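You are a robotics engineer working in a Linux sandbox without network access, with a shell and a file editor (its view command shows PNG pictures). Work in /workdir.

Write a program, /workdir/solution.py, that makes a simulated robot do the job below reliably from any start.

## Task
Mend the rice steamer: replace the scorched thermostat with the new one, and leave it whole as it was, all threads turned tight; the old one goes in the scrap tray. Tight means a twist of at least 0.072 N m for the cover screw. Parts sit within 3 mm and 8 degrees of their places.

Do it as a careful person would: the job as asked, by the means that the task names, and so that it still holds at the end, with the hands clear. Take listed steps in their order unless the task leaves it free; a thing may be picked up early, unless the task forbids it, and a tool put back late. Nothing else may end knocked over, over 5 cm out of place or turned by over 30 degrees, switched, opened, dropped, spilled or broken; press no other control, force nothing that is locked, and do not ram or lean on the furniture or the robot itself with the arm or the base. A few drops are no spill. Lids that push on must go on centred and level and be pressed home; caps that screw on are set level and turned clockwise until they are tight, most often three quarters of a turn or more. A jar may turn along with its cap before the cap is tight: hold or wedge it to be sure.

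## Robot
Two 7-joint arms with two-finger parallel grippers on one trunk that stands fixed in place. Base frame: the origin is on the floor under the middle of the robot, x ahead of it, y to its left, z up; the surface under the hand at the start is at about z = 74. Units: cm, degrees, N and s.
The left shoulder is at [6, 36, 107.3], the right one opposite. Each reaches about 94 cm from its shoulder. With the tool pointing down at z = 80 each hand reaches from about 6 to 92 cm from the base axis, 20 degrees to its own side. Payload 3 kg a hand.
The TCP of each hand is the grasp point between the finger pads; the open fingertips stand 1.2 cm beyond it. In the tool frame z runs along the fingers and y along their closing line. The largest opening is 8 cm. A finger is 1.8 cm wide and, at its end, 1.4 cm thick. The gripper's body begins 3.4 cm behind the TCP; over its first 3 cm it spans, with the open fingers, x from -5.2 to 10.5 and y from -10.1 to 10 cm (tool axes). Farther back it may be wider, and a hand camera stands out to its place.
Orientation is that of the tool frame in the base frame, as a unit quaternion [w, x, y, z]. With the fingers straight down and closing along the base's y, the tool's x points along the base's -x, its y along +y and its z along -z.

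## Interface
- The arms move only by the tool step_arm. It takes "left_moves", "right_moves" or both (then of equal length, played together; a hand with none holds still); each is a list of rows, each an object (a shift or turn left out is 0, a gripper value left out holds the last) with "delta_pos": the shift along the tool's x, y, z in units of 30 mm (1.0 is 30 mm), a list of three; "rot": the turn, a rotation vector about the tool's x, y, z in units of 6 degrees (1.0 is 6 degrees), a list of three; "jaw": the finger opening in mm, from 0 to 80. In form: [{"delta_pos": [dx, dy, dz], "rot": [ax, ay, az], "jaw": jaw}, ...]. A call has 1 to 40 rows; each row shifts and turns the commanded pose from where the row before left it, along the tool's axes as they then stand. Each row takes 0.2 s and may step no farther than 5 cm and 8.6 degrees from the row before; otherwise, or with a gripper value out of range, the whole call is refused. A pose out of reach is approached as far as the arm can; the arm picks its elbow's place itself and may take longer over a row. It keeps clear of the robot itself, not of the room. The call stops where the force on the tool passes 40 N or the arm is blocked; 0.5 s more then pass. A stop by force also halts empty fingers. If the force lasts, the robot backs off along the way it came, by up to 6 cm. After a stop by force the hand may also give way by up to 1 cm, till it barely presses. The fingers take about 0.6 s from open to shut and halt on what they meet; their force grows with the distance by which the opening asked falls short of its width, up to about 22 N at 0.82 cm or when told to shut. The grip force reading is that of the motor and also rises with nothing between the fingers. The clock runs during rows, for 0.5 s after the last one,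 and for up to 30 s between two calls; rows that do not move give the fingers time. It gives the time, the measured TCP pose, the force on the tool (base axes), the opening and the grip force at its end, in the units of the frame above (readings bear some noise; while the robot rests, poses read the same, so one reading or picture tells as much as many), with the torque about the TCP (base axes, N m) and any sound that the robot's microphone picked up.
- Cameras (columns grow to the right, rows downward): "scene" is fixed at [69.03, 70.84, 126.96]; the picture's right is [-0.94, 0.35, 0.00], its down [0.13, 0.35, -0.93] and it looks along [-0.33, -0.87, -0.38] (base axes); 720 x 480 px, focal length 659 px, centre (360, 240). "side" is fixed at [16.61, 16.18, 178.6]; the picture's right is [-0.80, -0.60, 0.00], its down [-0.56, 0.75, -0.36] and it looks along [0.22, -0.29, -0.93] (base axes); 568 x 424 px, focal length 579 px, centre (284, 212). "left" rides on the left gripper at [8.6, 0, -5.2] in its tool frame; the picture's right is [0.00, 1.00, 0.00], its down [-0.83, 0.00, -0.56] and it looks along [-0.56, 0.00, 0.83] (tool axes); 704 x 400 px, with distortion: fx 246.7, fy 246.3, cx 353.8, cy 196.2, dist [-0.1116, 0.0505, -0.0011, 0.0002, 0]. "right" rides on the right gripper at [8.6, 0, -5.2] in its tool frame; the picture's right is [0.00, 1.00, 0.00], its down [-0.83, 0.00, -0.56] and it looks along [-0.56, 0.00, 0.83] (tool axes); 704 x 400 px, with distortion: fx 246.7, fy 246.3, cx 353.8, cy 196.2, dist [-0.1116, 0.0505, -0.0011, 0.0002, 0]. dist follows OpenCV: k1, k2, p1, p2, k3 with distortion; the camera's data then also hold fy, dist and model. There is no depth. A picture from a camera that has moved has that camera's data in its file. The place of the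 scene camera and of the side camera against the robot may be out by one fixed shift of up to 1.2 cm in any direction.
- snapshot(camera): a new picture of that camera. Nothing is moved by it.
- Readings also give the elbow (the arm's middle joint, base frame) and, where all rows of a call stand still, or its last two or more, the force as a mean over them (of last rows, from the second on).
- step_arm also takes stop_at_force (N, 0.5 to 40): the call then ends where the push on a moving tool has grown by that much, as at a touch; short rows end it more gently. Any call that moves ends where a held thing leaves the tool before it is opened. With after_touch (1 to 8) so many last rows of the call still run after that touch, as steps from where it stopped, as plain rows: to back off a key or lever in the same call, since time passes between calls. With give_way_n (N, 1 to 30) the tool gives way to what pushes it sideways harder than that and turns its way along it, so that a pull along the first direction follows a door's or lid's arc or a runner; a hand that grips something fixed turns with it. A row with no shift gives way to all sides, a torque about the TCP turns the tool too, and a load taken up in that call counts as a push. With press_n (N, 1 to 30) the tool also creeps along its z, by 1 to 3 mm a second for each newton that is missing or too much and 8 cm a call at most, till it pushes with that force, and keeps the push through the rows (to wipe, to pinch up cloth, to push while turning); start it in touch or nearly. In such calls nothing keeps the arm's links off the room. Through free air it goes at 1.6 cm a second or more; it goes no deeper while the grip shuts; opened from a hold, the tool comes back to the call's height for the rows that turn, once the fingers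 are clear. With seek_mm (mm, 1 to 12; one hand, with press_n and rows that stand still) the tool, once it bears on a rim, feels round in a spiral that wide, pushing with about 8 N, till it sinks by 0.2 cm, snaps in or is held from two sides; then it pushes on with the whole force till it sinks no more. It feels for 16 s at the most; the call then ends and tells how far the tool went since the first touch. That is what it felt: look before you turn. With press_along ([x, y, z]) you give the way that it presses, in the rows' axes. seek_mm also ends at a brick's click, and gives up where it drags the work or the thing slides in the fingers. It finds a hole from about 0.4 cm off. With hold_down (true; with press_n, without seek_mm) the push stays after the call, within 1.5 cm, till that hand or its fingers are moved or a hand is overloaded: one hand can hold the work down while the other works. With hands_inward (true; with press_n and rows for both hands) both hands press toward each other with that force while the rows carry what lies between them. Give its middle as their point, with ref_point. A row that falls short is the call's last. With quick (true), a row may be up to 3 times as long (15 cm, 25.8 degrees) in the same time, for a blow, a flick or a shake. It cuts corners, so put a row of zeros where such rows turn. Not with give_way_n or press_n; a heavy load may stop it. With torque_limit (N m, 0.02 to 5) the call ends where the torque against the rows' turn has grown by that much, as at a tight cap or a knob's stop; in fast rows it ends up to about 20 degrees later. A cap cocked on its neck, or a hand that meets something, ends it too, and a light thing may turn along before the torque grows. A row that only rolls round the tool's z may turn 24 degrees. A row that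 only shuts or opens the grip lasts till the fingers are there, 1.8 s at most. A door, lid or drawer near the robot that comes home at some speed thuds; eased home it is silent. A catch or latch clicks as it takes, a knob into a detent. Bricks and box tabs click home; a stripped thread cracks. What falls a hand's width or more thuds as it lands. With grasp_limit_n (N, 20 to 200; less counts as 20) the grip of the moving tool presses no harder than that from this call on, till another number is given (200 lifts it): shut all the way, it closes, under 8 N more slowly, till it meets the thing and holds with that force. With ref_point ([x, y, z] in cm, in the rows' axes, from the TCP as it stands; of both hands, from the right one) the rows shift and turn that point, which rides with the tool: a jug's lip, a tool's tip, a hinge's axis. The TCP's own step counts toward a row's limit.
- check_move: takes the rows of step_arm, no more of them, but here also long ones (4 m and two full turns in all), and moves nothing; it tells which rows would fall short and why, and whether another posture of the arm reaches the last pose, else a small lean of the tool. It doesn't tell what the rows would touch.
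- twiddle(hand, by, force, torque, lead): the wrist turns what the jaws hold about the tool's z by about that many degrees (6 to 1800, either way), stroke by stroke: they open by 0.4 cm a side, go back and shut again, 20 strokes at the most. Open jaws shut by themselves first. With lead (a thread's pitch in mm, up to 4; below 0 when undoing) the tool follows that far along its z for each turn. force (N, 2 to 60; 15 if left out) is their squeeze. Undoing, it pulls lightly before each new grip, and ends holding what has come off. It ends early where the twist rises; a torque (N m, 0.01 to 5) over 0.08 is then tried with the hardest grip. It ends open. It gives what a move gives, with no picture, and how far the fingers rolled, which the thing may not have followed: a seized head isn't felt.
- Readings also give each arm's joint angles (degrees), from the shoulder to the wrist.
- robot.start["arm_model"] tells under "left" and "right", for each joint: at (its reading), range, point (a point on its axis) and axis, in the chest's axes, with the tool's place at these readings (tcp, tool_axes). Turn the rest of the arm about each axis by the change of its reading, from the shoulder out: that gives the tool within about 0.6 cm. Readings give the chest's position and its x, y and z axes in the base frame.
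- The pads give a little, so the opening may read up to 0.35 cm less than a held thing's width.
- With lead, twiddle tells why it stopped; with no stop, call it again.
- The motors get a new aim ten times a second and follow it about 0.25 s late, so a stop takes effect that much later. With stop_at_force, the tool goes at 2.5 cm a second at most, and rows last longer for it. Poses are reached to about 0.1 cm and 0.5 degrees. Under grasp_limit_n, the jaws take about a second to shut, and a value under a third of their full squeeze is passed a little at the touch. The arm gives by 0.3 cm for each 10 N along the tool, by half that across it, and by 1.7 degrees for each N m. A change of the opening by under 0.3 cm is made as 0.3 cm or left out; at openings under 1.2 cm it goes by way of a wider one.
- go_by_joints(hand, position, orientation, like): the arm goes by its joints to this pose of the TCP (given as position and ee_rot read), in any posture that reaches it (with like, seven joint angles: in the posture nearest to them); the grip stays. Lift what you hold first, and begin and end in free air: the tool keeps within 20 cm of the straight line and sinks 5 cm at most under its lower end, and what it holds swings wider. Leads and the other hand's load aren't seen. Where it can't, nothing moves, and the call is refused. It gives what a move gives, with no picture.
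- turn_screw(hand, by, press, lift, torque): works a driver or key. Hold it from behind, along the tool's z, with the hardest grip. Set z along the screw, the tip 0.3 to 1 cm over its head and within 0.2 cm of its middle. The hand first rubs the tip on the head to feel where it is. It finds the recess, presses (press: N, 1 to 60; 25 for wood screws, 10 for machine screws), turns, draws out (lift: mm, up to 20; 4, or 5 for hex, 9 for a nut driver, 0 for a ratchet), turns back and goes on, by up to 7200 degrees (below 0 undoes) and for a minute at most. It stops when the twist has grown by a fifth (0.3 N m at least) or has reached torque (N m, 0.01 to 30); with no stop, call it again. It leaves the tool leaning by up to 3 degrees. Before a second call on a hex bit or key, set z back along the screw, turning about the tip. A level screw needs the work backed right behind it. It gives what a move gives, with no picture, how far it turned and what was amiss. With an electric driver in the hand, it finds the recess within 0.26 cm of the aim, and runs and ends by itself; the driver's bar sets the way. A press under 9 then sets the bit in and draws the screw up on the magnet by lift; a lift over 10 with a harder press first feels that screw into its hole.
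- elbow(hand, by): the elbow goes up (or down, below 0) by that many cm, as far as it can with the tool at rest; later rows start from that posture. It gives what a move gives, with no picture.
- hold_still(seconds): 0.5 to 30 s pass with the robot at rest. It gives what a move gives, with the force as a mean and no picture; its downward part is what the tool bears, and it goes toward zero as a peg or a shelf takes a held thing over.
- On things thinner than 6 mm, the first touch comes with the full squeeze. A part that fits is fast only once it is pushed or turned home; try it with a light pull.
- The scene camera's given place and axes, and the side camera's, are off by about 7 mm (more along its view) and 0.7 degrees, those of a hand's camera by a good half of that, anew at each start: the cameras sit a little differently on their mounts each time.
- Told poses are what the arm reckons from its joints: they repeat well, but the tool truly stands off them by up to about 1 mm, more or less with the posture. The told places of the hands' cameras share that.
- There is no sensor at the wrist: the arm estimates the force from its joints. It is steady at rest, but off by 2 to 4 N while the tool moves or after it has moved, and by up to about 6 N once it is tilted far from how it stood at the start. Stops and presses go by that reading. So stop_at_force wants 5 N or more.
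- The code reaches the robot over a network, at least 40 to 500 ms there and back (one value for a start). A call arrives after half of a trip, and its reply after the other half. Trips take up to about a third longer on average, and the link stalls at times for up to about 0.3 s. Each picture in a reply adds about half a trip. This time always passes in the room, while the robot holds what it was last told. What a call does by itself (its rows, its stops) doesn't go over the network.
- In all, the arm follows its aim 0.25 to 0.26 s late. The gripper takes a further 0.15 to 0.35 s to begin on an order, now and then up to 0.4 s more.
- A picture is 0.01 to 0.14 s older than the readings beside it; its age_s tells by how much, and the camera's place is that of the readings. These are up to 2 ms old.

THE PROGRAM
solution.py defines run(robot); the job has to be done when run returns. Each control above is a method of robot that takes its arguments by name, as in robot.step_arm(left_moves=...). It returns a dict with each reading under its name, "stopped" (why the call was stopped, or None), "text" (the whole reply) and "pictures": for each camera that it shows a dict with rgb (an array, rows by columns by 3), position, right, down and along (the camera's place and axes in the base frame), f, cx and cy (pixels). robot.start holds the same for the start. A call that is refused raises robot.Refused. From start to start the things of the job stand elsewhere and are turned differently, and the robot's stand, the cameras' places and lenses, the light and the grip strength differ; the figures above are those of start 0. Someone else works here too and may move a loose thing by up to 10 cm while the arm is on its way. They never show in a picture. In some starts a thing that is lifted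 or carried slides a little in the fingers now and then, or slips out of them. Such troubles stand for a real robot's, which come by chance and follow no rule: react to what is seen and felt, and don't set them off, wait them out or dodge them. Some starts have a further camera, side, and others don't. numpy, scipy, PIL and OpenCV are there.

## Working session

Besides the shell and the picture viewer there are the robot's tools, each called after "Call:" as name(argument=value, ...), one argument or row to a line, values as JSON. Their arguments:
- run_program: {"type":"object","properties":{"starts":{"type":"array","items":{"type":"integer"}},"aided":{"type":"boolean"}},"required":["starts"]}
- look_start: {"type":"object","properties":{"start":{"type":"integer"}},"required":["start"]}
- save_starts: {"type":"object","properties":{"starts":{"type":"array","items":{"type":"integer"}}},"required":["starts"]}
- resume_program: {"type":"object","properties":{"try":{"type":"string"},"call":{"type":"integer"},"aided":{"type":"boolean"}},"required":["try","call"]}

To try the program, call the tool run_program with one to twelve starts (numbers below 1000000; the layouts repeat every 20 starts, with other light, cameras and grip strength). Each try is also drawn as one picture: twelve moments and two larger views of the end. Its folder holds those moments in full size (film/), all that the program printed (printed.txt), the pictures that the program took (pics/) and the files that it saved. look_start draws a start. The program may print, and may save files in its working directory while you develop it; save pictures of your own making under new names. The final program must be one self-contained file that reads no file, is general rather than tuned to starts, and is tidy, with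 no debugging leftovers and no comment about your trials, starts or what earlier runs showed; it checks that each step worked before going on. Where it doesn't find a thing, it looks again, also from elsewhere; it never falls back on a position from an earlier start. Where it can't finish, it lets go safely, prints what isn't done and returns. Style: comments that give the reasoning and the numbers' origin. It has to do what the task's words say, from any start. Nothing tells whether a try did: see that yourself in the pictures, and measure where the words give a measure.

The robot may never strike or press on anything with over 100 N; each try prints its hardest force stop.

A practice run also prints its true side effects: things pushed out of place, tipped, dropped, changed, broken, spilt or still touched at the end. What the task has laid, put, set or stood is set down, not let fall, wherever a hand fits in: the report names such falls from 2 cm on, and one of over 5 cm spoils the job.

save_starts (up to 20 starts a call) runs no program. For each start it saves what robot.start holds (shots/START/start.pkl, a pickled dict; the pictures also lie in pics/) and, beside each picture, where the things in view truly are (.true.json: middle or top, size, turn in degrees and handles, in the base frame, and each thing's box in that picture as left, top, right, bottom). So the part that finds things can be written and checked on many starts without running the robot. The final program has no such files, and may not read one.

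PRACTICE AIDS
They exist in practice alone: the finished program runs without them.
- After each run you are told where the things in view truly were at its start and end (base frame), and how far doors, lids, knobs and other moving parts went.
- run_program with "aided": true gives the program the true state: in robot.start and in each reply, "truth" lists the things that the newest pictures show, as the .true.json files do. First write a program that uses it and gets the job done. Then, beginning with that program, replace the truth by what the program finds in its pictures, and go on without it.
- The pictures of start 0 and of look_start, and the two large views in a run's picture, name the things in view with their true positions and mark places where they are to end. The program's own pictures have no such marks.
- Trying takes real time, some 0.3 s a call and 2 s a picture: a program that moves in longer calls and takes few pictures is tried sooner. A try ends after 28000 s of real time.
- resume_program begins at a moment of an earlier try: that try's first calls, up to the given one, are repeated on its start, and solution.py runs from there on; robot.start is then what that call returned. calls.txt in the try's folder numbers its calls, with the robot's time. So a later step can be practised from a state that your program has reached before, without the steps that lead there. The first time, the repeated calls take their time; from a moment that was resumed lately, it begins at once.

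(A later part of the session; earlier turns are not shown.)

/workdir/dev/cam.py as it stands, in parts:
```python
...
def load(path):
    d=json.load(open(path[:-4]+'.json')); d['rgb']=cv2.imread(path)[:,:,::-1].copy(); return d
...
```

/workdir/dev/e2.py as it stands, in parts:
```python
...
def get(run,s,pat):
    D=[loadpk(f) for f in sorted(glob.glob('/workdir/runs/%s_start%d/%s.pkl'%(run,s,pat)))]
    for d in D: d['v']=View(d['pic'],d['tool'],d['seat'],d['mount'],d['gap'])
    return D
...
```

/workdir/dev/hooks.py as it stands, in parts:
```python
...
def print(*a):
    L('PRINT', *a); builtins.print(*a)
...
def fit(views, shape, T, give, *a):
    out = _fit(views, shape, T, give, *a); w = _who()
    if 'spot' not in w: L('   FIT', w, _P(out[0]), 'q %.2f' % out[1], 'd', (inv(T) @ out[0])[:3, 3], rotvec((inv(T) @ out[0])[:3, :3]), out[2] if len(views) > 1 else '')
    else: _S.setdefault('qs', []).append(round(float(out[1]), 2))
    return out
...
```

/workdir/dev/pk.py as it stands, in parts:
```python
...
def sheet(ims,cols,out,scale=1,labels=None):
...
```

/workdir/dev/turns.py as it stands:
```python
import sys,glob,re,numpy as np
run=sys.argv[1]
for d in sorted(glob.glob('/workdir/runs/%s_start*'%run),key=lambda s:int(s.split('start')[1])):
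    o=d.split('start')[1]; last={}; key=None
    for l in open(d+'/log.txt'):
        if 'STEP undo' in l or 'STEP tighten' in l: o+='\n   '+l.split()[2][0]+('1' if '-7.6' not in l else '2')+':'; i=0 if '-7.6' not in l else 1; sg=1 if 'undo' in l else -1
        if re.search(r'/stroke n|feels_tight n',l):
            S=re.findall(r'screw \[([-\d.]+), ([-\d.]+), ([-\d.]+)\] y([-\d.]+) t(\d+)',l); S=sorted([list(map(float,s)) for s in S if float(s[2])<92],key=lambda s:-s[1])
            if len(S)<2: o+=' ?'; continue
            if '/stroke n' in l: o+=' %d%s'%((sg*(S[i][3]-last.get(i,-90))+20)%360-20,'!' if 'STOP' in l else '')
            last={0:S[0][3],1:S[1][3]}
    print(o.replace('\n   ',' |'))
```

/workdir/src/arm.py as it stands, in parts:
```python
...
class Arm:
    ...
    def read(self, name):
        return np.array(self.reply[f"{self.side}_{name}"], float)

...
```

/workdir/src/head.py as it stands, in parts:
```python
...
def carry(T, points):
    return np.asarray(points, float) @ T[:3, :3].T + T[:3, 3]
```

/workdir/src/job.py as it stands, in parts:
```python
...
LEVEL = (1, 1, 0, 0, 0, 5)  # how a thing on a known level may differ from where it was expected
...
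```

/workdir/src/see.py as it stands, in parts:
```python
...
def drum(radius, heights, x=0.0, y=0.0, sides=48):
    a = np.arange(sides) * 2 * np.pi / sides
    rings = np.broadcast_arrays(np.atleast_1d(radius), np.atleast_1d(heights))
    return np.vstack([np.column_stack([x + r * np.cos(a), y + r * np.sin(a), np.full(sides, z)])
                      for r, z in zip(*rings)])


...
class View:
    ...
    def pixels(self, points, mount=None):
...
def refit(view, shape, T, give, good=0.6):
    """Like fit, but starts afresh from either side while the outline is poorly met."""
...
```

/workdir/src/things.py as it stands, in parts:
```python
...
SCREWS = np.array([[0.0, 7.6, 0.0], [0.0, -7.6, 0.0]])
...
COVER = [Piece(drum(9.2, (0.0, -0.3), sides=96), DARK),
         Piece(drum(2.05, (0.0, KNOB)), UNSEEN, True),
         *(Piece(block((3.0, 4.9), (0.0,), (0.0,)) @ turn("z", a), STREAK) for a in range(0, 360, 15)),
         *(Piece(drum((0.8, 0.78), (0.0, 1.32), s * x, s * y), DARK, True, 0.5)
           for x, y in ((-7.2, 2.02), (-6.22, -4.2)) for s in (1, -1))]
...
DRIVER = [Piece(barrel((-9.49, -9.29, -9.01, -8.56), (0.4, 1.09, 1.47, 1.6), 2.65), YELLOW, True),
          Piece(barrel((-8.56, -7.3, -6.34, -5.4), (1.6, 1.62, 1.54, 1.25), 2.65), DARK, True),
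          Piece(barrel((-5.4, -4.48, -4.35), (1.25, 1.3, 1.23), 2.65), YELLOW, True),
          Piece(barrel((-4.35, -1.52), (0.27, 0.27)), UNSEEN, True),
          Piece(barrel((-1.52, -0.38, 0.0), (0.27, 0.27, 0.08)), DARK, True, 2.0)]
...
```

View /workdir/start0/pics/000_scene.png

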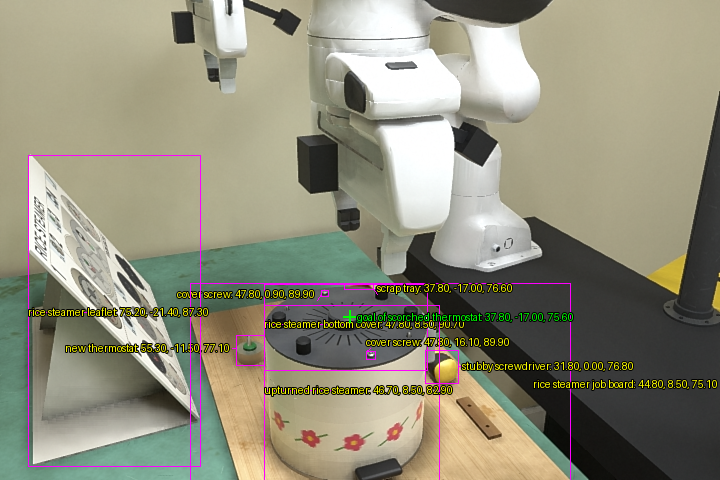

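```bash
cd /workdir && python3 dev/turns.py 026; python3 dev/brief.py 026 d | cut -c1-260
```

```text
1 |u1: 234 271 271 271 270 269 272 270 273 |u2: ? ? ? ? ? ? ? ? ? |t1: 247 267 269 269 270 269 269 172! |t2: ? 91 268 ? 178 ? 179 232!
3 |u1: 233 270 270 270 270 270 271 269 275 |u2: 219 271 184 268 269 268 270 186 267 |t1: 242 268 269 270 270 271 270 179! |t2: 241 208 265 39! 236 266 269 270 139!
4 |u1: 243 271 270 271 270 269 270 271 274 |u2: 228 271 185 269 269 269 270 269 269
5 |u1: 232 271 270 270 270 271 270 270 273 |u2: 216 272 270 270 270 270 271 270 275
6 |u1: 243 271 270 270 270 270 271 270 273 |u2: 228 273 269 270 269 270 270 182 272 |t1: 241 267 270 268 270 271 271 179! |t2: 236 270 269 270 270 270 270 159!
7 |u1: 244 187 264 270 270 270 270 183 182 |u2: 228 187 178 181 179 180 181 178 180 |u1: 182 -17! 6! |u2: 259 182 179 |t1: 142 268 174 21 -14 272 2 2 1 2 259 182 181 180 267 183 179 92! |t2: 234 209 267 269 -1! 269 270 269 159!
8 |u1: 244 271 270 270 270 270 270 270 274 |u2: 227 270 270 270 270 270 270 184 271 |t1: 244 267 268 270 269 270 269 172! |t2: 239 268 269 269 270 270 270 156!
9 |u1: 246 272 270 271 270 269 269 270 273 |u2: 226 271 270 270 271 270 269 95 179 |t1: 239 269 270 185 265 185 268 268 80! |t2: 240 267 267 270 273 270 269 169!
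10 |u1: 241 270 270 270 271 270 270 269 274 |u2: 107 206 92 91 176 95 89 37 140 175 246 95 91 23 61 23 224 234 269 271 268 |t1: 244 268 270 270 270 270 270 176! |t2: 238 267 269 270 270 270 270 167!
11 |u1: 228 271 273 270 269 270 271 271 276 |u2: ? ? ? ? ? ? ? ? ? |t1: 253 269 269 267 271 269 -3! 269 100! |t2: ? 27! 251 267 -3! ? 267! 270 270 50!
12 |u1: 232 271 270 270 270 270 270 270 273 |u2: 219 270 270 270 270 186 266 268 273 |t1: 238 180 269 270 272 270 270 236! |t2: 239 210 266 269 270 270 269 232!
13 |u1: 238 270 271 270 270 270 186 267 272 |u2: 224 270 270 272 269 269 185 268 270 |t1: 243 267 269 269 ? ? ? ? ? ? ? ? ? |t2: ? 106 267 270 ? 178 269 203!
== 026_start1 [' 1062 END elbow -0.79']
     540 PRINT Trying again: the old thermostat does not come free.
     558 PRINT Trying again: the old thermostat does not come free.
  q cover 0.91 f_calibr 0.91 cover re 0.95 screwdri 0.64 scrap tr 0.70 new ther 0.92 f_hand_o 0.73 f_gauge_ 0.84 f_aim 0.75 lever 0.74 steamer 0.81 old ther 0.63 f_seat 0.49 f_check_ 0.96
  d  | 16 20 25 31 37 44 48 51 49 | 14 19 24 30 35 41 45 49 49 | 47 40 34 27 22 13 9 5 | 47 42 37 31 23 19 13 9
  tipx max 0.19 touches 10 tight 8
== 026_start3 [' 1102 END elbow -0.7']
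  q cover 0.92 f_calibr 0.91 cover re 0.97 screwdri 0.60 scrap tr 0.57 new ther 0.92 f_hand_o 0.70 f_gauge_ 0.84 f_aim 0.80 lever 0.76 steamer 0.78 old ther 0.63 f_seat 0.42 f_check_ 0.94
  d  | 14 21 24 30 38 44 47 51 53 | 14 19 23 30 34 39 46 50 53 | 49 43 38 31 25 21 13 10 | 46 42 35 34 28 22 16 11 8
  tipx max 0.10 touches 13 tight 23
== 026_start4 ['  613 END elbow -0.39']
     541 PRINT Trying again: the old thermostat does not come free.
     559 PRINT Trying again: the old thermostat does not come free.
     577 PRINT Trying again: the old thermostat does not come free.
     594 PRINT Stopped: the old thermostat does not come free. Not done: put the old thermostat in the tray; seat the new thermostat; put back the spring; put back the lever
  q cover 0.77 f_calibr 0.90 cover re 0.89 screwdri 0.67 scrap tr 1.00 new ther 0.96 f_hand_o 0.74 f_gauge_ 0.84 f_aim 0.69 lever 0.67 steamer 0.84 old ther 0.75
  d  | 13 19 27 31 37 42 49 51 50 | 16 24 26 31 34 40 49 50 52
  tipx max 0.14 touches 0 tight 0
== 026_start5 ['  528 END elbow 0.1']
     523 PRINT Trying again: the right hand was stopped on its way.
     525 PRINT Trying again: the right hand was stopped on its way.
     526 PRINT Trying again: the right hand was stopped on its way.
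     527 PRINT Stopped: the right hand was stopped on its way. Not done: take out the lever; take out the spring; put the old thermostat in the tray; seat the new thermostat
     528 PRINT The right hand is not clear: the right hand was stopped on its way.
  q cover 0.96 f_calibr 0.90 cover re 1.00 screwdri 0.68 scrap tr 1.00 new ther 0.90 f_hand_o 0.75 f_gauge_ 0.85 f_aim 0.75 lever 0.78
  d  | 14 17 25 31 34 42 46 50 50 | 13 19 26 30 35 39 46 48 51
  tipx max 0.13 touches 0 tight 0
== 026_start6 [' 1149 END elbow -0.71']
     491 PRINT Trying again: the cover slipped out of the fingers.
  q cover 0.80 f_calibr 0.91 cover re 0.90 screwdri 0.65 scrap tr 0.56 new ther 0.84 f_hand_o 0.70 f_gauge_ 0.87 f_aim 0.70 lever 0.72 steamer 0.79 old ther 0.61 f_seat 0.50 f_check_ 0.94
  d  | 15 20 28 32 37 45 50 53 53 | 15 23 28 32 40 45 51 55 55 | 48 44 37 34 25 19 14 10 | 44 36 30 25 21 14 8 5
  tipx max 0.13 touches 11 tight 10
== 026_start7 [' 1518 END elbow -0.8']
     645 PRINT Trying again: the cover does not come free.
     758 PRINT Trying again: the old thermostat does not come free.
    1136 PRINT Trying again: the screwdriver or the cover has shifted.
    1173 PRINT Trying again: the screwdriver sits askew in the fingers.
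  q cover 0.72 f_calibr 0.90 cover re 0.97 screwdri 0.70 scrap tr 0.64 new ther 0.91 f_hand_o 0.68 f_gauge_ 0.78 f_aim 0.39 lever 0.67 steamer 0.87 old ther 0.66 f_seat 0.47 f_check_ 0.94
  d  | 14 17 23 29 35 40 48 53 52 | 14 17 20 26 30 34 36 42 45 | 53 52 49 | 54 54 56 | 50 41 31 -11 -13 -13 -16 -15 -17 -17 35 32 28 23 18 13 8 7 | 47 44 38 30 29 24 18 11 9
  tipx max 0.44 touches 9 tight 21
== 026_start8 [' 1174 END elbow -0.11']
  q cover 0.93 f_calibr 0.91 cover re 0.97 screwdri 0.68 scrap tr 0.56 new ther 0.97 f_hand_o 0.72 f_gauge_ 0.83 f_aim 0.68 lever 0.75 steamer 0.82 old ther 0.60 f_seat 0.47 f_check_ 0.93
  d  | 15 19 27 31 37 42 47 50 49 | 10 17 21 24 30 35 42 42 43 | 45 40 31 26 18 11 0 -2 | 46 40 32 27 15 9 1 -4
  tipx max 0.16 touches 9 tight 14
== 026_start9 [' 1152 END elbow -0.29']
  q cover 0.92 f_calibr 0.91 cover re 0.84 screwdri 0.68 scrap tr 0.63 new ther 0.77 f_hand_o 0.66 f_gauge_ 0.84 f_aim 0.66 lever 0.74 steamer 0.82 old ther 0.59 f_seat 0.47 f_check_ 0.95
  d  | 15 20 26 32 37 43 48 51 49 | 13 16 20 26 33 35 41 42 44 | 48 40 31 28 20 15 8 0 -1 | 47 40 32 27 20 10 2 -1
  tipx max 0.12 touches 8 tight 10
== 026_start10 [' 1198 END elbow -1.81']
     424 PRINT Trying again: the screwdriver or the cover has shifted.
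  q cover 0.92 f_calibr 0.90 cover re 0.91 screwdri 0.69 scrap tr 0.61 new ther 0.86 f_hand_o 0.27 f_gauge_ 0.78 f_aim 0.35 lever 0.68 steamer 0.83 old ther 0.65 f_seat 0.42 f_check_ 0.97
  d  | 16 23 27 32 36 43 48 54 52 | 24 16 20 19 23 26 28 38 30 32 7 -8 -2 -2 -2 -2 23 53 50 49 49 | 49 41 33 30 21 12 8 4 | 43 39 33 28 19 15 6 4
  tipx max 0.72 touches 16 tight 13
== 026_start11 [' 1330 END elbow -0.7']
     719 PRINT Trying again: the new thermostat does not go into its seat.
  q cover 0.93 f_calibr 0.90 cover re 0.94 screwdri 0.66 scrap tr 0.73 new ther 0.96 f_hand_o 0.73 f_gauge_ 0.85 f_aim 0.71 lever 0.71 steamer 0.81 old ther 0.65 f_seat 0.49 f_check_ 0.95
  d  | 11 16 24 27 32 39 46 49 49 | 17 20 27 30 37 43 49 53 52 | 45 41 34 29 21 16 12 5 4 | 49 42 38 33 28 23 19 13 6 4
  tipx max 0.13 touches 28 tight 68
== 026_start12 [' 1188 END elbow -0.99']
     604 PRINT Trying again: the old thermostat does not come free.
  q cover 0.89 f_calibr 0.89 cover re 0.91 screwdri 0.72 scrap tr 0.72 new ther 0.83 f_hand_o 0.71 f_gauge_ 0.89 f_aim 0.76 lever 0.73 steamer 0.83 old ther 0.68 f_seat 0.45 f_check_ 0.96
  d  | 13 19 24 29 34 41 46 51 49 | 15 20 25 29 36 39 46 52 52 | 49 45 35 31 22 15 8 2 | 47 44 35 30 25 19 13 5
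  tipx max 0.21 touches 13 tight 15
== 026_start13 ['  996 END elbow -0.8']
  q cover 0.94 f_calibr 0.90 cover re 0.87 screwdri 0.70 scrap tr 0.60 new ther 0.87 f_hand_o 0.77 f_gauge_ 0.81 f_aim 0.69 lever 0.75 steamer 0.83 old ther 0.60 f_seat 0.44 f_check_ 0.96
  d  | 12 16 23 26 34 40 43 47 48 | 14 23 26 33 37 44 47 55 51 | 49 41 34 28 19 11 7 0 | 46 41 38 30 22 16 11 6
  tipx max 0.13 touches 9 tight 15
```

```bash
cd /workdir && awk '$1>=235 && $1<=380' runs/026_start10/log.txt | cut -c1-290 | grep -v LOOK | head -90
```

```text
  238     l undo/stroke n26 [47.94 16.09 23.04] y55.7 F [-0.1  0.3  4.4] Tz -0.01 gap 3.1 J7 78.9  screw [47.9, 16.1, 90.3] y-119.0 t0 ; screw [47.8, 0.9, 89.9] y-90.0 t0 ; screw [48.2, 15.9, 95.4] y-28.0 t83  
  238   DEPTH 0.54
  242     l undo/draw_out n19 [47.97 16.15 23.57] y142.8 F [-0.3  0.1 -0.4] Tz -0.06 gap 3.1 J7 -191.6    
  242    FIT undo/stroke/aim [47.91 16.15 15.93] y-159.2 l89.7 q 0.79 d [0.   0.1  0.09] [-0.   -0.71  0.6 ] 
  242    FIT undo/stroke/aim [47.9  8.5 14.9] y-0.2 l0.0 q 0.83 d [ 0.02 -0.01  0.  ] [0.   0.   0.01] 
  243     l stroke/aim/move n3 [48.01 15.98 23.26] y142.8 F [ 0.9 -0.2  0.2] Tz -0.01 gap 3.1 J7 -191.5    
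  245     l aim/settle/move n3 [48.09 15.93 23.3 ] y142.8 F [ 0.2 -0.3  0.7] Tz -0.04 gap 3.1 J7 -190.9    
  245   AIM tip [-0.16  0.01  7.6 ] screw [47.93 16.1  14.9 ] cover yaw -0.2
  250     l undo/stroke n26 [47.94 15.99 23.02] y55.8 F [-1.3  0.8  7.3] Tz -0.07 gap 3.1 J7 80.1  screw [47.9, 16.1, 90.3] y155.0 t0 ; screw [47.8, 0.9, 89.9] y-90.0 t0 ; screw [48.2, 15.8, 95.4] y-21.0 t84  
  250   DEPTH 0.52
  255     l undo/draw_out n19 [47.94 16.05 23.58] y142.7 F [0.4 0.5 0.1] Tz 0.04 gap 3.1 J7 -190.9    
  255 STEP undo [array([ 0. , -7.6,  0. ])] floors 75.23 75.3
  258     l begin_screw/gauge_driver/travel n16 [44.98 22.61 26.96] y0.1 F [ 1.1 -1.  -0.4] Tz -0.02 gap 3.1 J7 15.4    
  258    FIT undo/begin_screw/gauge_driver [44.92 22.65 27.  ] y-179.9 l1.3 q 0.81 d [ 0.01 -0.01 -0.03] [ 0.69 -1.03  0.  ] 
  258   SPOT cover [47.91  8.45 14.89] y-0.2 l0.2 moved 0.06 [0.98] 0.1s bottom [47.9, 8.5, 90.7] y-90.0 t0
  262     l begin_screw/gauge_driver/travel n10 [47.72  2.38 23.99] y0.1 F [0.  0.  0.5] Tz 0.02 gap 3.1 J7 40.3    
  264     l begin_screw/gauge_driver/touch n15 [47.7   2.41 22.47] y0.1 F [-0.7 -0.3 -0.1] Tz 0.02 gap 3.1 J7 40.9   STOP in row 1 the force on the tool changed by as muc 
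  265     l begin_screw/gauge_driver/touch n7 [47.7   2.41 22.47] y0.1 F [-0.5 -0.3 -0.1] Tz 0.01 gap 3.1 J7 40.9   STOP in row 2 the force on the tool changed by as muc 
  265    FIT undo/begin_screw/gauge_driver [45.1  22.63 19.4 ] y9.2 l89.9 q 0.83 d [ 0.   -0.    0.01] [ 0.   -0.06  0.  ] 
  267     l begin_screw/gauge_driver/move n3 [47.69  2.42 23.72] y0.1 F [-0.3  0.4 -0.7] Tz 0.03 gap 3.1 J7 40.4    
  268     l begin_screw/gauge_driver/move n3 [47.66  0.78 23.8 ] y0.1 F [ 0.2 -0.4  1.9] Tz 0.05 gap 3.1 J7 42.5    
  271     l undo/begin_screw n13 [47.7   0.78 23.81] y120.7 F [0.  0.  0.2] Tz -0.03 gap 3.1 J7 -195.6    
  271    FIT undo/stroke/aim [47.65  0.9  16.25] y120.8 l90.0 q 0.73 d [ 0.    0.01 -0.01] [ 0.   -0.08 -0.03] 
  271    FIT undo/stroke/aim [47.94  8.49 14.9 ] y0.2 l0.0 q 0.87 d [0.03 0.04 0.  ] [0.   0.   0.39] 
  272     l stroke/aim/move n3 [48.07  0.7  23.47] y120.7 F [-0.1 -0.5  0.7] Tz 0.06 gap 3.1 J7 -195.2    
  274     l aim/settle/move n3 [48.06  0.71 23.55] y120.7 F [0.1 0.  0.7] Tz 0.05 gap 3.1 J7 -195.3    
  274   AIM tip [-0.2   0.    7.57] screw [47.97  0.89 14.9 ] cover yaw 0.2
  280     l undo/stroke n26 [47.88  0.86 22.71] y33.5 F [-1.4  0.5  6.3] Tz 0.04 gap 3.1 J7 75.3  screw [47.9, 16.1, 90.3] y153.0 t0 ; screw [47.8, 0.9, 89.9] y17.0 t0 ; screw [48.1, 0.6, 95.1] y-48.0 t84  
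  280   DEPTH 0.24
  284     l undo/draw_out n19 [47.92  0.89 23.32] y120.7 F [ 0.7 -1.  -0.3] Tz -0.1 gap 3.1 J7 -196.3    
  284    FIT undo/stroke/aim [47.87  0.96 15.74] y116.9 l90.0 q 0.78 d [ 0.    0.01 -0.  ] [ 0.   -0.19  0.09] 
  284    FIT undo/stroke/aim [47.93  8.48 14.9 ] y0.1 l0.0 q 0.91 d [-0.01 -0.01  0.  ] [ 0.    0.   -0.02] 
  285     l stroke/aim/move n3 [48.1   0.8  23.19] y120.7 F [ 0.4 -0.1  0.5] Tz -0.08 gap 3.1 J7 -196.0    
  286     l aim/settle/move n3 [47.99  0.59 23.16] y120.7 F [-0.1  0.5 -0.4] Tz -0.11 gap 3.1 J7 -195.2    
  286   AIM tip [-0.2  -0.    7.57] screw [47.95  0.88 14.9 ] cover yaw 0.1
  292     l undo/stroke n26 [47.97  0.81 22.63] y33.6 F [-0.6  1.7  7.6] Tz 0.0 gap 3.1 J7 75.4  screw [47.9, 16.1, 90.3] y153.0 t0 ; screw [47.8, 0.9, 90.0] y-137.0 t0 ; screw [48.1, 0.5, 95.1] y-50.0 t84  
  292   DEPTH 0.16
  297     l undo/draw_out n19 [47.94  0.8  23.11] y120.5 F [ 0.3  0.2 -0.2] Tz -0.04 gap 3.1 J7 -196.2    
  297    FIT undo/stroke/aim [47.9   0.87 15.54] y113.9 l89.9 q 0.73 d [ 0.   -0.04  0.01] [ 0.   -0.3  -0.35] 
  297    FIT undo/stroke/aim [47.95  8.46 14.9 ] y0.2 l0.0 q 0.92 d [ 0.02 -0.02  0.  ] [0.   0.   0.05] 
  298     l stroke/aim/move n3 [48.02  0.76 23.16] y120.5 F [ 1.  -0.6  0. ] Tz -0.04 gap 3.1 J7 -196.2    
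  299     l aim/settle/move n3 [48.09  0.7  23.12] y120.5 F [ 0.3  0.3 -0.1] Tz -0.03 gap 3.1 J7 -196.1    
  299   AIM tip [-0.15 -0.02  7.57] screw [47.97  0.86 14.9 ] cover yaw 0.2
  305     l undo/stroke n26 [47.99  0.91 22.67] y33.6 F [-2.1  0.7  7.5] Tz -0.04 gap 3.1 J7 75.2  screw [47.9, 16.1, 90.3] y153.0 t0 ; screw [47.9, 0.9, 90.0] y-45.0 t0 ; screw [48.1, 0.6, 95.1] y-55.0 t83  
  305   DEPTH 0.20
  309     l undo/draw_out n19 [48.    0.88 23.03] y120.5 F [-0.3 -0.1  0. ] Tz -0.04 gap 3.1 J7 -196.2    
  309    FIT undo/stroke/aim [48.07  0.93 15.45] y49.3 l89.6 q 0.71 d [ 0.   -0.08  0.03] [-0.   -0.36 -0.69] 
  309    FIT undo/stroke/aim [47.98  8.46 14.9 ] y0.2 l0.0 q 0.93 d [ 0.03 -0.    0.  ] [ 0.    0.   -0.03] 
  311     l stroke/aim/move n3 [48.03  0.71 23.27] y120.5 F [ 0.2 -0.1  0.6] Tz -0.06 gap 3.1 J7 -196.1    
  312     l aim/settle/move n3 [48.03  0.71 23.13] y120.5 F [-0.1 -0.5 -0.5] Tz -0.01 gap 3.1 J7 -196.0    
  312   AIM tip [-0.11 -0.03  7.57] screw [48.    0.86 14.9 ] cover yaw 0.2
  318     l undo/stroke n26 [48.    0.93 22.66] y33.8 F [-2.7  1.4 10.4] Tz 0.05 gap 3.1 J7 75.0  screw [47.9, 16.1, 90.3] y153.0 t0 ; screw [47.9, 0.9, 90.0] y46.0 t0 ; screw [48.2, 0.6, 95.1] y-58.0 t83  
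  318   DEPTH 0.19
  322     l undo/draw_out n19 [47.96  0.88 23.11] y120.7 F [ 0.4 -0.3  0. ] Tz -0.14 gap 3.1 J7 -196.4    
  322    FIT undo/stroke/aim [48.02  0.9  15.52] y0.8 l89.7 q 0.71 d [ 0.   -0.11  0.04] [-0.   -0.45 -0.87] 
  322    FIT undo/stroke/aim [47.97  8.48 14.9 ] y0.2 l0.0 q 0.92 d [-0.01  0.02  0.  ] [0.   0.   0.04] 
  324     l stroke/aim/move n3 [48.    0.8  23.14] y120.7 F [-0.4 -0.6 -0.2] Tz -0.12 gap 3.1 J7 -196.3    
  324   AIM tip [-0.08 -0.04  7.57] screw [48.    0.88 14.9 ] cover yaw 0.2
  329     l undo/stroke n26 [48.05  0.97 22.7 ] y33.7 F [-2.   1.6 10.1] Tz -0.12 gap 3.1 J7 74.9  screw [47.9, 16.1, 90.3] y153.0 t0 ; screw [47.9, 0.9, 90.0] y-138.0 t0 ; screw [48.2, 0.6, 95.2] y-60.0 t83  
  329   DEPTH 0.23
  334     l undo/draw_out n19 [48.01  0.91 23.16] y120.5 F [ 0.5 -0.5 -1.1] Tz -0.02 gap 3.1 J7 -196.8    
  334    FIT undo/stroke/aim [48.05  0.91 15.58] y-23.2 l89.8 q 0.71 d [ 0.   -0.13  0.04] [-0.   -0.52 -1.08] 
  334    FIT undo/stroke/aim [47.97  8.47 14.9 ] y0.2 l0.0 q 0.89 d [ 0.   -0.01  0.  ] [ 0.  0. -0.] 
  335     l stroke/aim/move n3 [47.98  0.8  23.16] y120.7 F [ 0.2 -0.3 -0.6] Tz -0.01 gap 3.1 J7 -196.6    
  335   AIM tip [-0.06 -0.05  7.57] screw [48.    0.87 14.9 ] cover yaw 0.2
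  341     l undo/stroke n26 [47.97  0.92 22.73] y33.7 F [-0.9  0.5  7.4] Tz 0.01 gap 3.1 J7 75.1  screw [47.9, 16.1, 90.3] y153.0 t0 ; screw [47.9, 0.9, 90.1] y-43.0 t0 ; screw [48.1, 0.6, 95.2] y-54.0 t83  
  341   DEPTH 0.26
  346     l undo/draw_out n19 [47.91  0.95 23.17] y120.7 F [ 0.7 -1.1 -0.7] Tz -0.06 gap 3.1 J7 -196.6    
  346    FIT undo/stroke/aim [47.97  0.97 15.59] y-5.7 l89.6 q 0.75 d [ 0.   -0.11  0.05] [ 0.   -0.54 -0.96] 
  346    FIT undo/stroke/aim [47.97  8.48 14.9 ] y0.2 l0.0 q 0.91 d [-0.    0.01  0.  ] [ 0.  0. -0.] 
  347     l stroke/aim/move n3 [47.99  0.76 23.12] y120.7 F [ 0.5 -0.6  0. ] Tz -0.04 gap 3.1 J7 -196.4    
  348     l aim/settle/move n3 [47.99  0.76 23.21] y120.7 F [-0.1 -1.  -0.5] Tz -0.03 gap 3.1 J7 -195.9    
  348   AIM tip [-0.08 -0.06  7.57] screw [48.    0.88 14.9 ] cover yaw 0.2
  354     l undo/stroke n26 [47.95  0.94 22.75] y33.7 F [-1.1 -0.6  8.4] Tz -0.11 gap 3.1 J7 74.9  screw [47.9, 16.1, 90.3] y153.0 t0 ; screw [47.9, 0.9, 90.1] y46.0 t0 ; screw [48.1, 0.6, 95.2] y-54.0 t83  
  354   DEPTH 0.28
  358     l undo/draw_out n19 [48.01  0.94 23.16] y120.9 F [ 0.3  0.  -1.3] Tz 0.0 gap 3.1 J7 -196.1    
  358    FIT undo/stroke/aim [48.03  1.01 15.6 ] y66.2 l89.5 q 0.78 d [ 0.   -0.08  0.05] [-0.   -0.57 -0.76] 
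  358    FIT undo/stroke/aim [47.98  8.45 14.9 ] y0.4 l0.0 q 0.89 d [ 0.01 -0.03  0.  ] [0.   0.   0.15] 
  360     l stroke/aim/move n3 [47.99  0.71 23.22] y121.0 F [ 0.3 -0.3  0.1] Tz -0.03 gap 3.1 J7 -195.8    
  361     l aim/settle/move n3 [48.09  0.67 23.12] y120.7 F [-1.1 -0.4  0.1] Tz 0.05 gap 3.1 J7 -196.5    
  361   AIM tip [-0.11 -0.06  7.57] screw [48.02  0.85 14.9 ] cover yaw 0.4
  367     l undo/stroke n26 [48.03  0.86 22.85] y33.8 F [-0.8  2.9  8.2] Tz 0.11 gap 3.1 J7 75.3  screw [47.9, 16.1, 90.3] y153.0 t0 ; screw [47.9, 0.9, 90.1] y83.0 t0 ; screw [48.2, 0.6, 95.3] y-54.0 t84  
  367   DEPTH 0.38
  371     l undo/draw_out n19 [48.01  0.9  23.28] y120.6 F [ 0.3 -0.1 -1.1] Tz -0.05 gap 3.1 J7 -196.9    
  371    FIT undo/stroke/aim [48.05  0.94 15.71] y42.2 l89.6 q 0.72 d [ 0.   -0.08  0.05] [-0.   -0.61 -0.77] 
  371    FIT undo/stroke/aim [47.99  8.46 14.9 ] y0.3 l0.0 q 0.92 d [0.02 0.01 0.  ] [ 0.    0.   -0.03] 
  373     l stroke/aim/move n3 [48.02  0.76 23.13] y120.6 F [-0.5  0.1  0.3] Tz 0.02 gap 3.1 J7 -196.6    
  374     l aim/settle/move n3 [48.14  0.72 23.19] y120.6 F [0.2 0.3 0.6] Tz -0.03 gap 3.1 J7 -196.6    
  374   AIM tip [-0.11 -0.06  7.57] screw [48.04  0.86 14.9 ] cover yaw 0.3
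  380     l undo/stroke n26 [48.04  0.94 22.77] y33.7 F [0.  3.2 5.5] Tz 0.01 gap 3.1 J7 74.9  screw [47.9, 16.0, 90.3] y153.0 t0 ; screw [47.9, 0.9, 90.1] y-137.0 t0 ; screw [48.2, 0.6, 95.2] y-55.0 t83  
```

```bash
cd /workdir && grep -n "" runs/026_start10/calls.txt | sed -n '1,3p;150,185p' | cut -c1-200; ls dev; ls runs/026_start10/*aim*.pkl | head -30; cat dev/pk.py
```

```text
1:1 2.2 s step_arm
2:2 4.5 s step_arm
3:3 4.6 s snapshot
150:150 317.8 s step_arm
151:151 322.1 s step_arm
152:152 322.2 s snapshot
153:153 323.6 s step_arm
154:154 329.4 s step_arm
155:155 333.8 s step_arm
156:156 333.9 s snapshot
157:157 335.2 s step_arm
158:158 341.1 s step_arm
159:159 345.5 s step_arm
160:160 345.6 s snapshot
161:161 346.9 s step_arm
162:162 348.1 s step_arm
163:163 353.9 s step_arm
164:164 358.2 s step_arm
165:165 358.3 s snapshot
166:166 359.7 s step_arm
167:167 360.8 s step_arm
168:168 367.0 s step_arm
169:169 371.4 s step_arm
170:170 371.5 s snapshot
171:171 372.8 s step_arm
172:172 374.0 s step_arm
173:173 379.8 s step_arm
174:174 384.1 s step_arm
175:175 384.2 s snapshot
176:176 385.6 s step_arm
177:177 386.7 s step_arm
178:178 392.5 s step_arm
179:179 396.9 s step_arm
180:180 397.0 s snapshot
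181:181 398.3 s step_arm
182:182 399.5 s step_arm
183:183 405.4 s step_arm
184:184 409.8 s step_arm
185:185 409.9 s snapshot
brief.py
calall.py
cam.py
crop.py
e2.py
eng.py
hooks.py
lib0.py
mont.py
mounts.pkl
pk.py
skel.py
sub.py
t1.py
t_bat.py
t_fine.py
t_hand.py
t_over.py
turns.py
runs/026_start10/v024_l_undo_aim.pkl
runs/026_start10/v025_l_undo_aim.pkl
runs/026_start10/v026_l_undo_aim.pkl
runs/026_start10/v027_l_undo_aim.pkl
runs/026_start10/v028_l_undo_aim.pkl
runs/026_start10/v029_l_undo_aim.pkl
runs/026_start10/v030_l_undo_aim.pkl
runs/026_start10/v031_l_undo_aim.pkl
runs/026_start10/v032_l_undo_aim.pkl
runs/026_start10/v035_l_undo_aim.pkl
runs/026_start10/v036_l_undo_aim.pkl
runs/026_start10/v037_l_undo_aim.pkl
runs/026_start10/v038_l_undo_aim.pkl
runs/026_start10/v039_l_undo_aim.pkl
runs/026_start10/v040_l_undo_aim.pkl
runs/026_start10/v041_l_undo_aim.pkl
runs/026_start10/v042_l_undo_aim.pkl
runs/026_start10/v043_l_undo_aim.pkl
runs/026_start10/v044_l_undo_aim.pkl
runs/026_start10/v045_l_undo_aim.pkl
runs/026_start10/v046_l_undo_aim.pkl
runs/026_start10/v047_l_undo_aim.pkl
runs/026_start10/v050_l_undo_aim.pkl
runs/026_start10/v051_l_undo_aim.pkl
runs/026_start10/v052_l_undo_aim.pkl
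runs/026_start10/v053_l_undo_aim.pkl
runs/026_start10/v054_l_undo_aim.pkl
runs/026_start10/v055_l_undo_aim.pkl
runs/026_start10/v056_l_undo_aim.pkl
runs/026_start10/v057_l_undo_aim.pkl
import pickle, glob, cv2, numpy as np, os
def loadpk(f):
    d=pickle.load(open(f,'rb')); pic=d['pic']; pic['rgb']=cv2.imdecode(pic.pop('png'),cv2.IMREAD_COLOR); d['file']=f; d['tag']=os.path.basename(f)[:-4]
    return d
def views(start,pat,run='022'):
    return [loadpk(f) for f in sorted(glob.glob('/workdir/runs/%s_start%d/v*_%s.pkl'%(run,start,pat)))]
def tr(d,name):
    o=[t for t in d['truth'] or [] if name in t['name'] and 'centre' in t]
    return o[0] if o else None
def sheet(ims,cols,out,scale=1,labels=None):
    h=max(i.shape[0] for i in ims); w=max(i.shape[1] for i in ims); rows=-(-len(ims)//cols)
    M=np.zeros((rows*h,cols*w,3),np.uint8)
    for k,i in enumerate(ims):
        if i.ndim==2: i=np.dstack([i]*3)
        i=np.ascontiguousarray(np.clip(i,0,255).astype(np.uint8))
        if labels: cv2.putText(i,str(labels[k]),(4,14),0,0.45/scale if scale<1 else 0.45,(0,0,255),1)
        M[k//cols*h:k//cols*h+i.shape[0],k%cols*w:k%cols*w+i.shape[1]]=i
    if scale!=1: M=cv2.resize(M,None,fx=scale,fy=scale,interpolation=cv2.INTER_AREA if scale<1 else cv2.INTER_CUBIC)
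    cv2.imwrite(out,M[:,:,::-1])
```

```bash
cd /workdir && cat > /tmp/a1.py <<'E'
exec(open('/workdir/dev/e2.py').read())
ims=[];lab=[]
for s,idx in ((10,(2,5,10,11,12,13)),(7,(2,5,10,11,12,13)),(5,(2,5,10,11,12,13))):
    D=get('026',s,'v*_undo_aim')
    for i in idx:
        d=D[i]; v=d['v']; C,q=refit(v,COVER,d['things']['cover'],LEVEL)
        T,h,_=fit([v],DRIVER,v.tool@d['hold'],(0,0.1,0.1,0,1,1),5.0)
        sc=SCREWS[0 if i<9 else 1]; P=carry(C,sc)
        c=v.pixels(P+[0,0,0.4]); S=6
        im=cv2.getRectSubPix(np.clip(d['pic']['rgb'],0,255).astype(np.uint8),(44,52),(float(round(c[0])),float(round(c[1]))))
        im=cv2.resize(im,None,fx=S,fy=S,interpolation=cv2.INTER_CUBIC)
        im=(255*(im/255.)**0.6).astype(np.uint8)
        o=np.round(c)-[21.5,25.5]
        def mark(X,col):
            for u in np.atleast_2d(v.pixels(X)):
                cv2.circle(im,tuple(int(round(a)) for a in (u-o+0.5)*S-0.5),1,col,-1)
        mark(P,(255,0,0)); mark(T[:3,3],(0,255,255)); mark(P+drum(0.5,0.1,sides=12),(255,0,255))
        ims.append(im); lab.append('%d %d'%(s,i))
sheet(ims,6,'/tmp/a1.png',1,lab)
E
python3 /tmp/a1.py
```

```text
(no output)
```

View /tmp/a1.png

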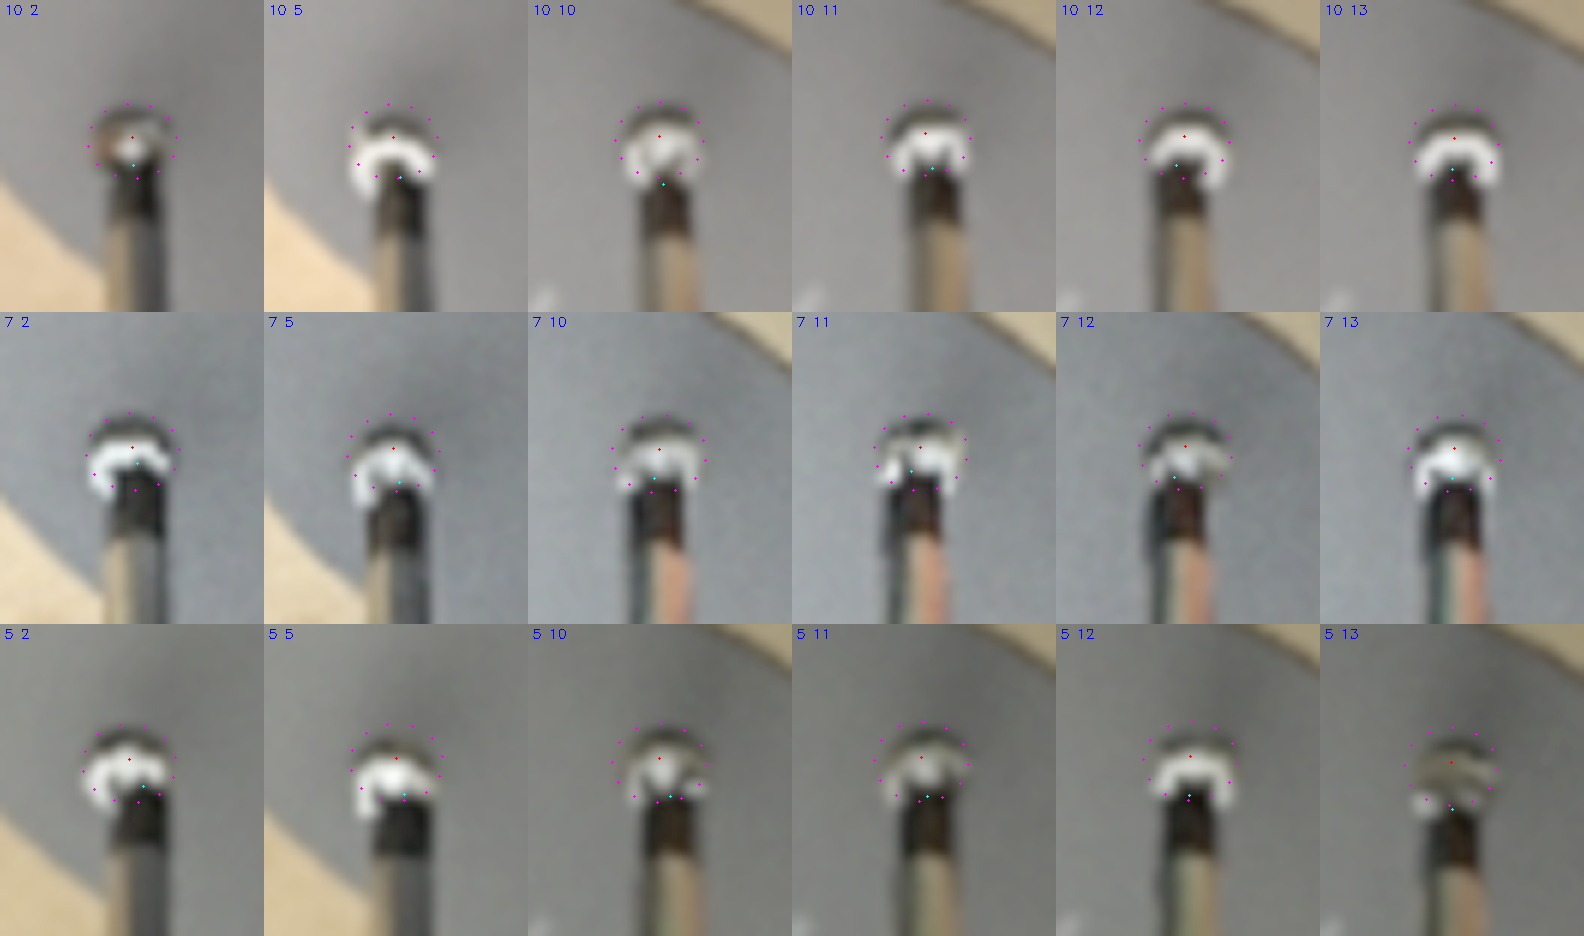

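```bash
cd /workdir && head -50 dev/eng.py; sed -n '118,135p' runs/026_start10/calls.txt; ls shots; python3 - <<'E'
import pickle
d=pickle.load(open('/workdir/shots/10/start.pkl','rb')); print(d.keys()); print(d['arm_model']['left'])
E
```

```text
import sys; sys.path.insert(0,'/workdir/dev')
from pk import *
import os
for f in ('arm','see','things'):
    if os.path.exists('/workdir/src/%s.py'%f): exec(open('/workdir/src/%s.py'%f).read())
np.set_printoptions(precision=2,suppress=True,linewidth=200)
def mk(d,mount=np.zeros(6)): return View(d['pic'],pose(d['p'],d['R']),d['gap'],np.array(mount,float))
def draw(v,thing,T,scale=2,crop=None,reach=2.5,mask=False):
    im=cv2.resize(np.clip(v.rgb,0,255).astype(np.uint8),None,fx=scale,fy=scale,interpolation=cv2.INTER_CUBIC)
    if mask:
        m=cv2.resize(v.clear,None,fx=scale,fy=scale,interpolation=cv2.INTER_NEAREST); im[m==0]=im[m==0]*[1,0.6,1]
    pts,n,uv,trust,w=v.edges(thing,T,reach); P=v.pixels(carry(T,pts)) if len(pts) else np.zeros((0,2))
    for a,b,t in zip(P,uv,trust):
        ok=t>0.5 and np.linalg.norm(a-b)<1
        q=np.round((a+0.5)*scale-0.5).astype(int); cv2.circle(im,tuple(map(int,q)),1 if scale>2 else 0,(0,255,255) if ok else (255,0,255),-1)
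    if crop:
        c=(v.pixels(T[:3,3]) if not len(P) else (P.min(0)+P.max(0))/2)*scale; w,h=crop
        im=cv2.getRectSubPix(im,(int(w*scale),int(h*scale)),(float(round(c[0])),float(round(c[1]))))
    return im
def top(v,c,half,cell,grid=1):
    g,im,ok=v.from_above(np.array(c,float),half,cell); im=np.clip(im,0,255).astype(np.uint8)[::-1].copy(); n=im.shape[0]
    if grid:
        for x in np.arange(-int(half/grid)*grid,half,grid):
            for y in np.arange(-int(half/grid)*grid,half,grid):
                cv2.circle(im,(int(round((x+half)/cell)),n-1-int(round((y+half)/cell))),2 if abs(x)<1e-6 or abs(y)<1e-6 else 1,(0,255,255),-1)
    return im
import pickle
MOUNTS=pickle.load(open('/workdir/dev/mounts.pkl','rb')) if os.path.exists('/workdir/dev/mounts.pkl') else {}
def cal(s,pat,run='022'):
    D=views(s,pat,run)
    for d in D: d['v']=mk(d,MOUNTS[s,d['side'][0]][0])
    return D
def measure(pairs,piece,free=(1,1,1,1,0),others=(),tie=True,reach=4):
    """pairs: (view,T); fits shift xyz and x/y scale of one piece"""
    c=piece.cloud.mean(0); x=np.zeros(5); free=np.array(free,bool)
    def warp(P,x): return (P-c)*[1+x[3],1+(x[3] if tie else x[4]),1]+c+x[:3]
    def unwarp(P,x): return (P-c-x[:3])/[1+x[3],1+(x[3] if tie else x[4]),1]+c
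    for span in np.geomspace(reach,2,5):
        pc=piece._replace(cloud=warp(piece.cloud,x)); F=[v.edges([pc,*[o._replace(tint=None) for o in others]],T,span) for v,T in pairs]
        base=[unwarp(f[0],x) for f in F]; w=np.concatenate([f[3] for f in F])
        def res(z):
            y=x.copy(); y[free]=z
            return np.concatenate([np.sum((v.pixels(carry(T,warp(b,y)))-f[2])*f[1],1) for (v,T),f,b in zip(pairs,F,base) if len(b)])*np.sqrt(w)
        r=least_squares(res,x[free],loss='cauchy',f_scale=span/3); x[free]=r.x
    P=warp(piece.cloud,x); lo,hi=P.min(0),P.max(0)
    return 'c %s half %s q %.2f'%(np.round((lo+hi)/2,2),np.round((hi-lo)/2,2),np.mean(w*(np.abs(r.fun)<1)))
def plane(v,T,xr,yr,cell,grid=1):
    xs=np.arange(xr[0],xr[1],cell); ys=np.arange(yr[1],yr[0],-cell); X,Y=np.meshgrid(xs,ys)
    im=np.clip(v.sample(v.rgb,v.pixels(carry(T,np.stack([X,Y,0*X],-1)))),0,255).astype(np.uint8)
    for x in np.arange(np.ceil(xr[0]),xr[1],grid):
118 242.0 s snapshot
119 243.4 s step_arm
120 244.6 s step_arm
121 250.3 s step_arm
122 254.7 s step_arm
123 258.5 s step_arm
124 258.6 s snapshot
125 258.8 s snapshot
126 261.5 s step_arm
127 264.3 s step_arm
128 265.4 s step_arm
129 266.6 s step_arm
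130 267.8 s step_arm
131 271.0 s step_arm
132 271.1 s snapshot
133 272.4 s step_arm
134 273.6 s step_arm
135 279.5 s step_arm
0
1
10
11
12
13
14
15
16
17
18
19
2
3
4
5
6
7
8
9
dict_keys(['stopped', 'text', 'time_s', 'left_position', 'left_ee_rot', 'left_wrist_force', 'left_torque', 'left_opening', 'left_grasp_force', 'left_joint angles', 'left_elbow', 'right_position', 'right_ee_rot', 'right_wrist_force', 'right_torque', 'right_opening', 'right_grasp_force', 'right_joint angles', 'right_elbow', 'chest position', 'chest axes', 'pictures', 'arm_model'])
{'at': [-0.3, -7.2, 3.58, 125.64, 0.5, 61.55, 3.04], 'range': [[-164.0, 164.0], [-99.0, 99.0], [-164.0, 164.0], [6.0, 174.0], [-164.0, 164.0], [-33.0, 179.0], [-209.0, 119.0]], 'point': [[6.0, 36.0, 0.0], [6.0, 36.0, 0.0], [2.04, 35.98, 31.35], [10.21, 35.51, 32.38], [47.85, 33.46, 21.34], [47.85, 33.46, 21.34], [56.63, 33.0, 10.63]], 'axis': [[0.0, 0.0, -1.0], [-0.0053, 1.0, 0.0], [0.1252, 0.0007, -0.9921], [0.0566, 0.9984, 0.0078], [-0.8779, 0.0461, 0.4766], [0.0525, 0.9986, 0.0002], [0.0002, -0.0002, 1.0]], 'slides': [False, False, False, False, False, False, False], 'tcp': [56.63, 33.0, 0.63], 'tool_axes': [[-1.0, -0.0005, 0.0002], [-0.0005, 1.0, 0.0002], [-0.0002, 0.0002, -1.0]]}
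```

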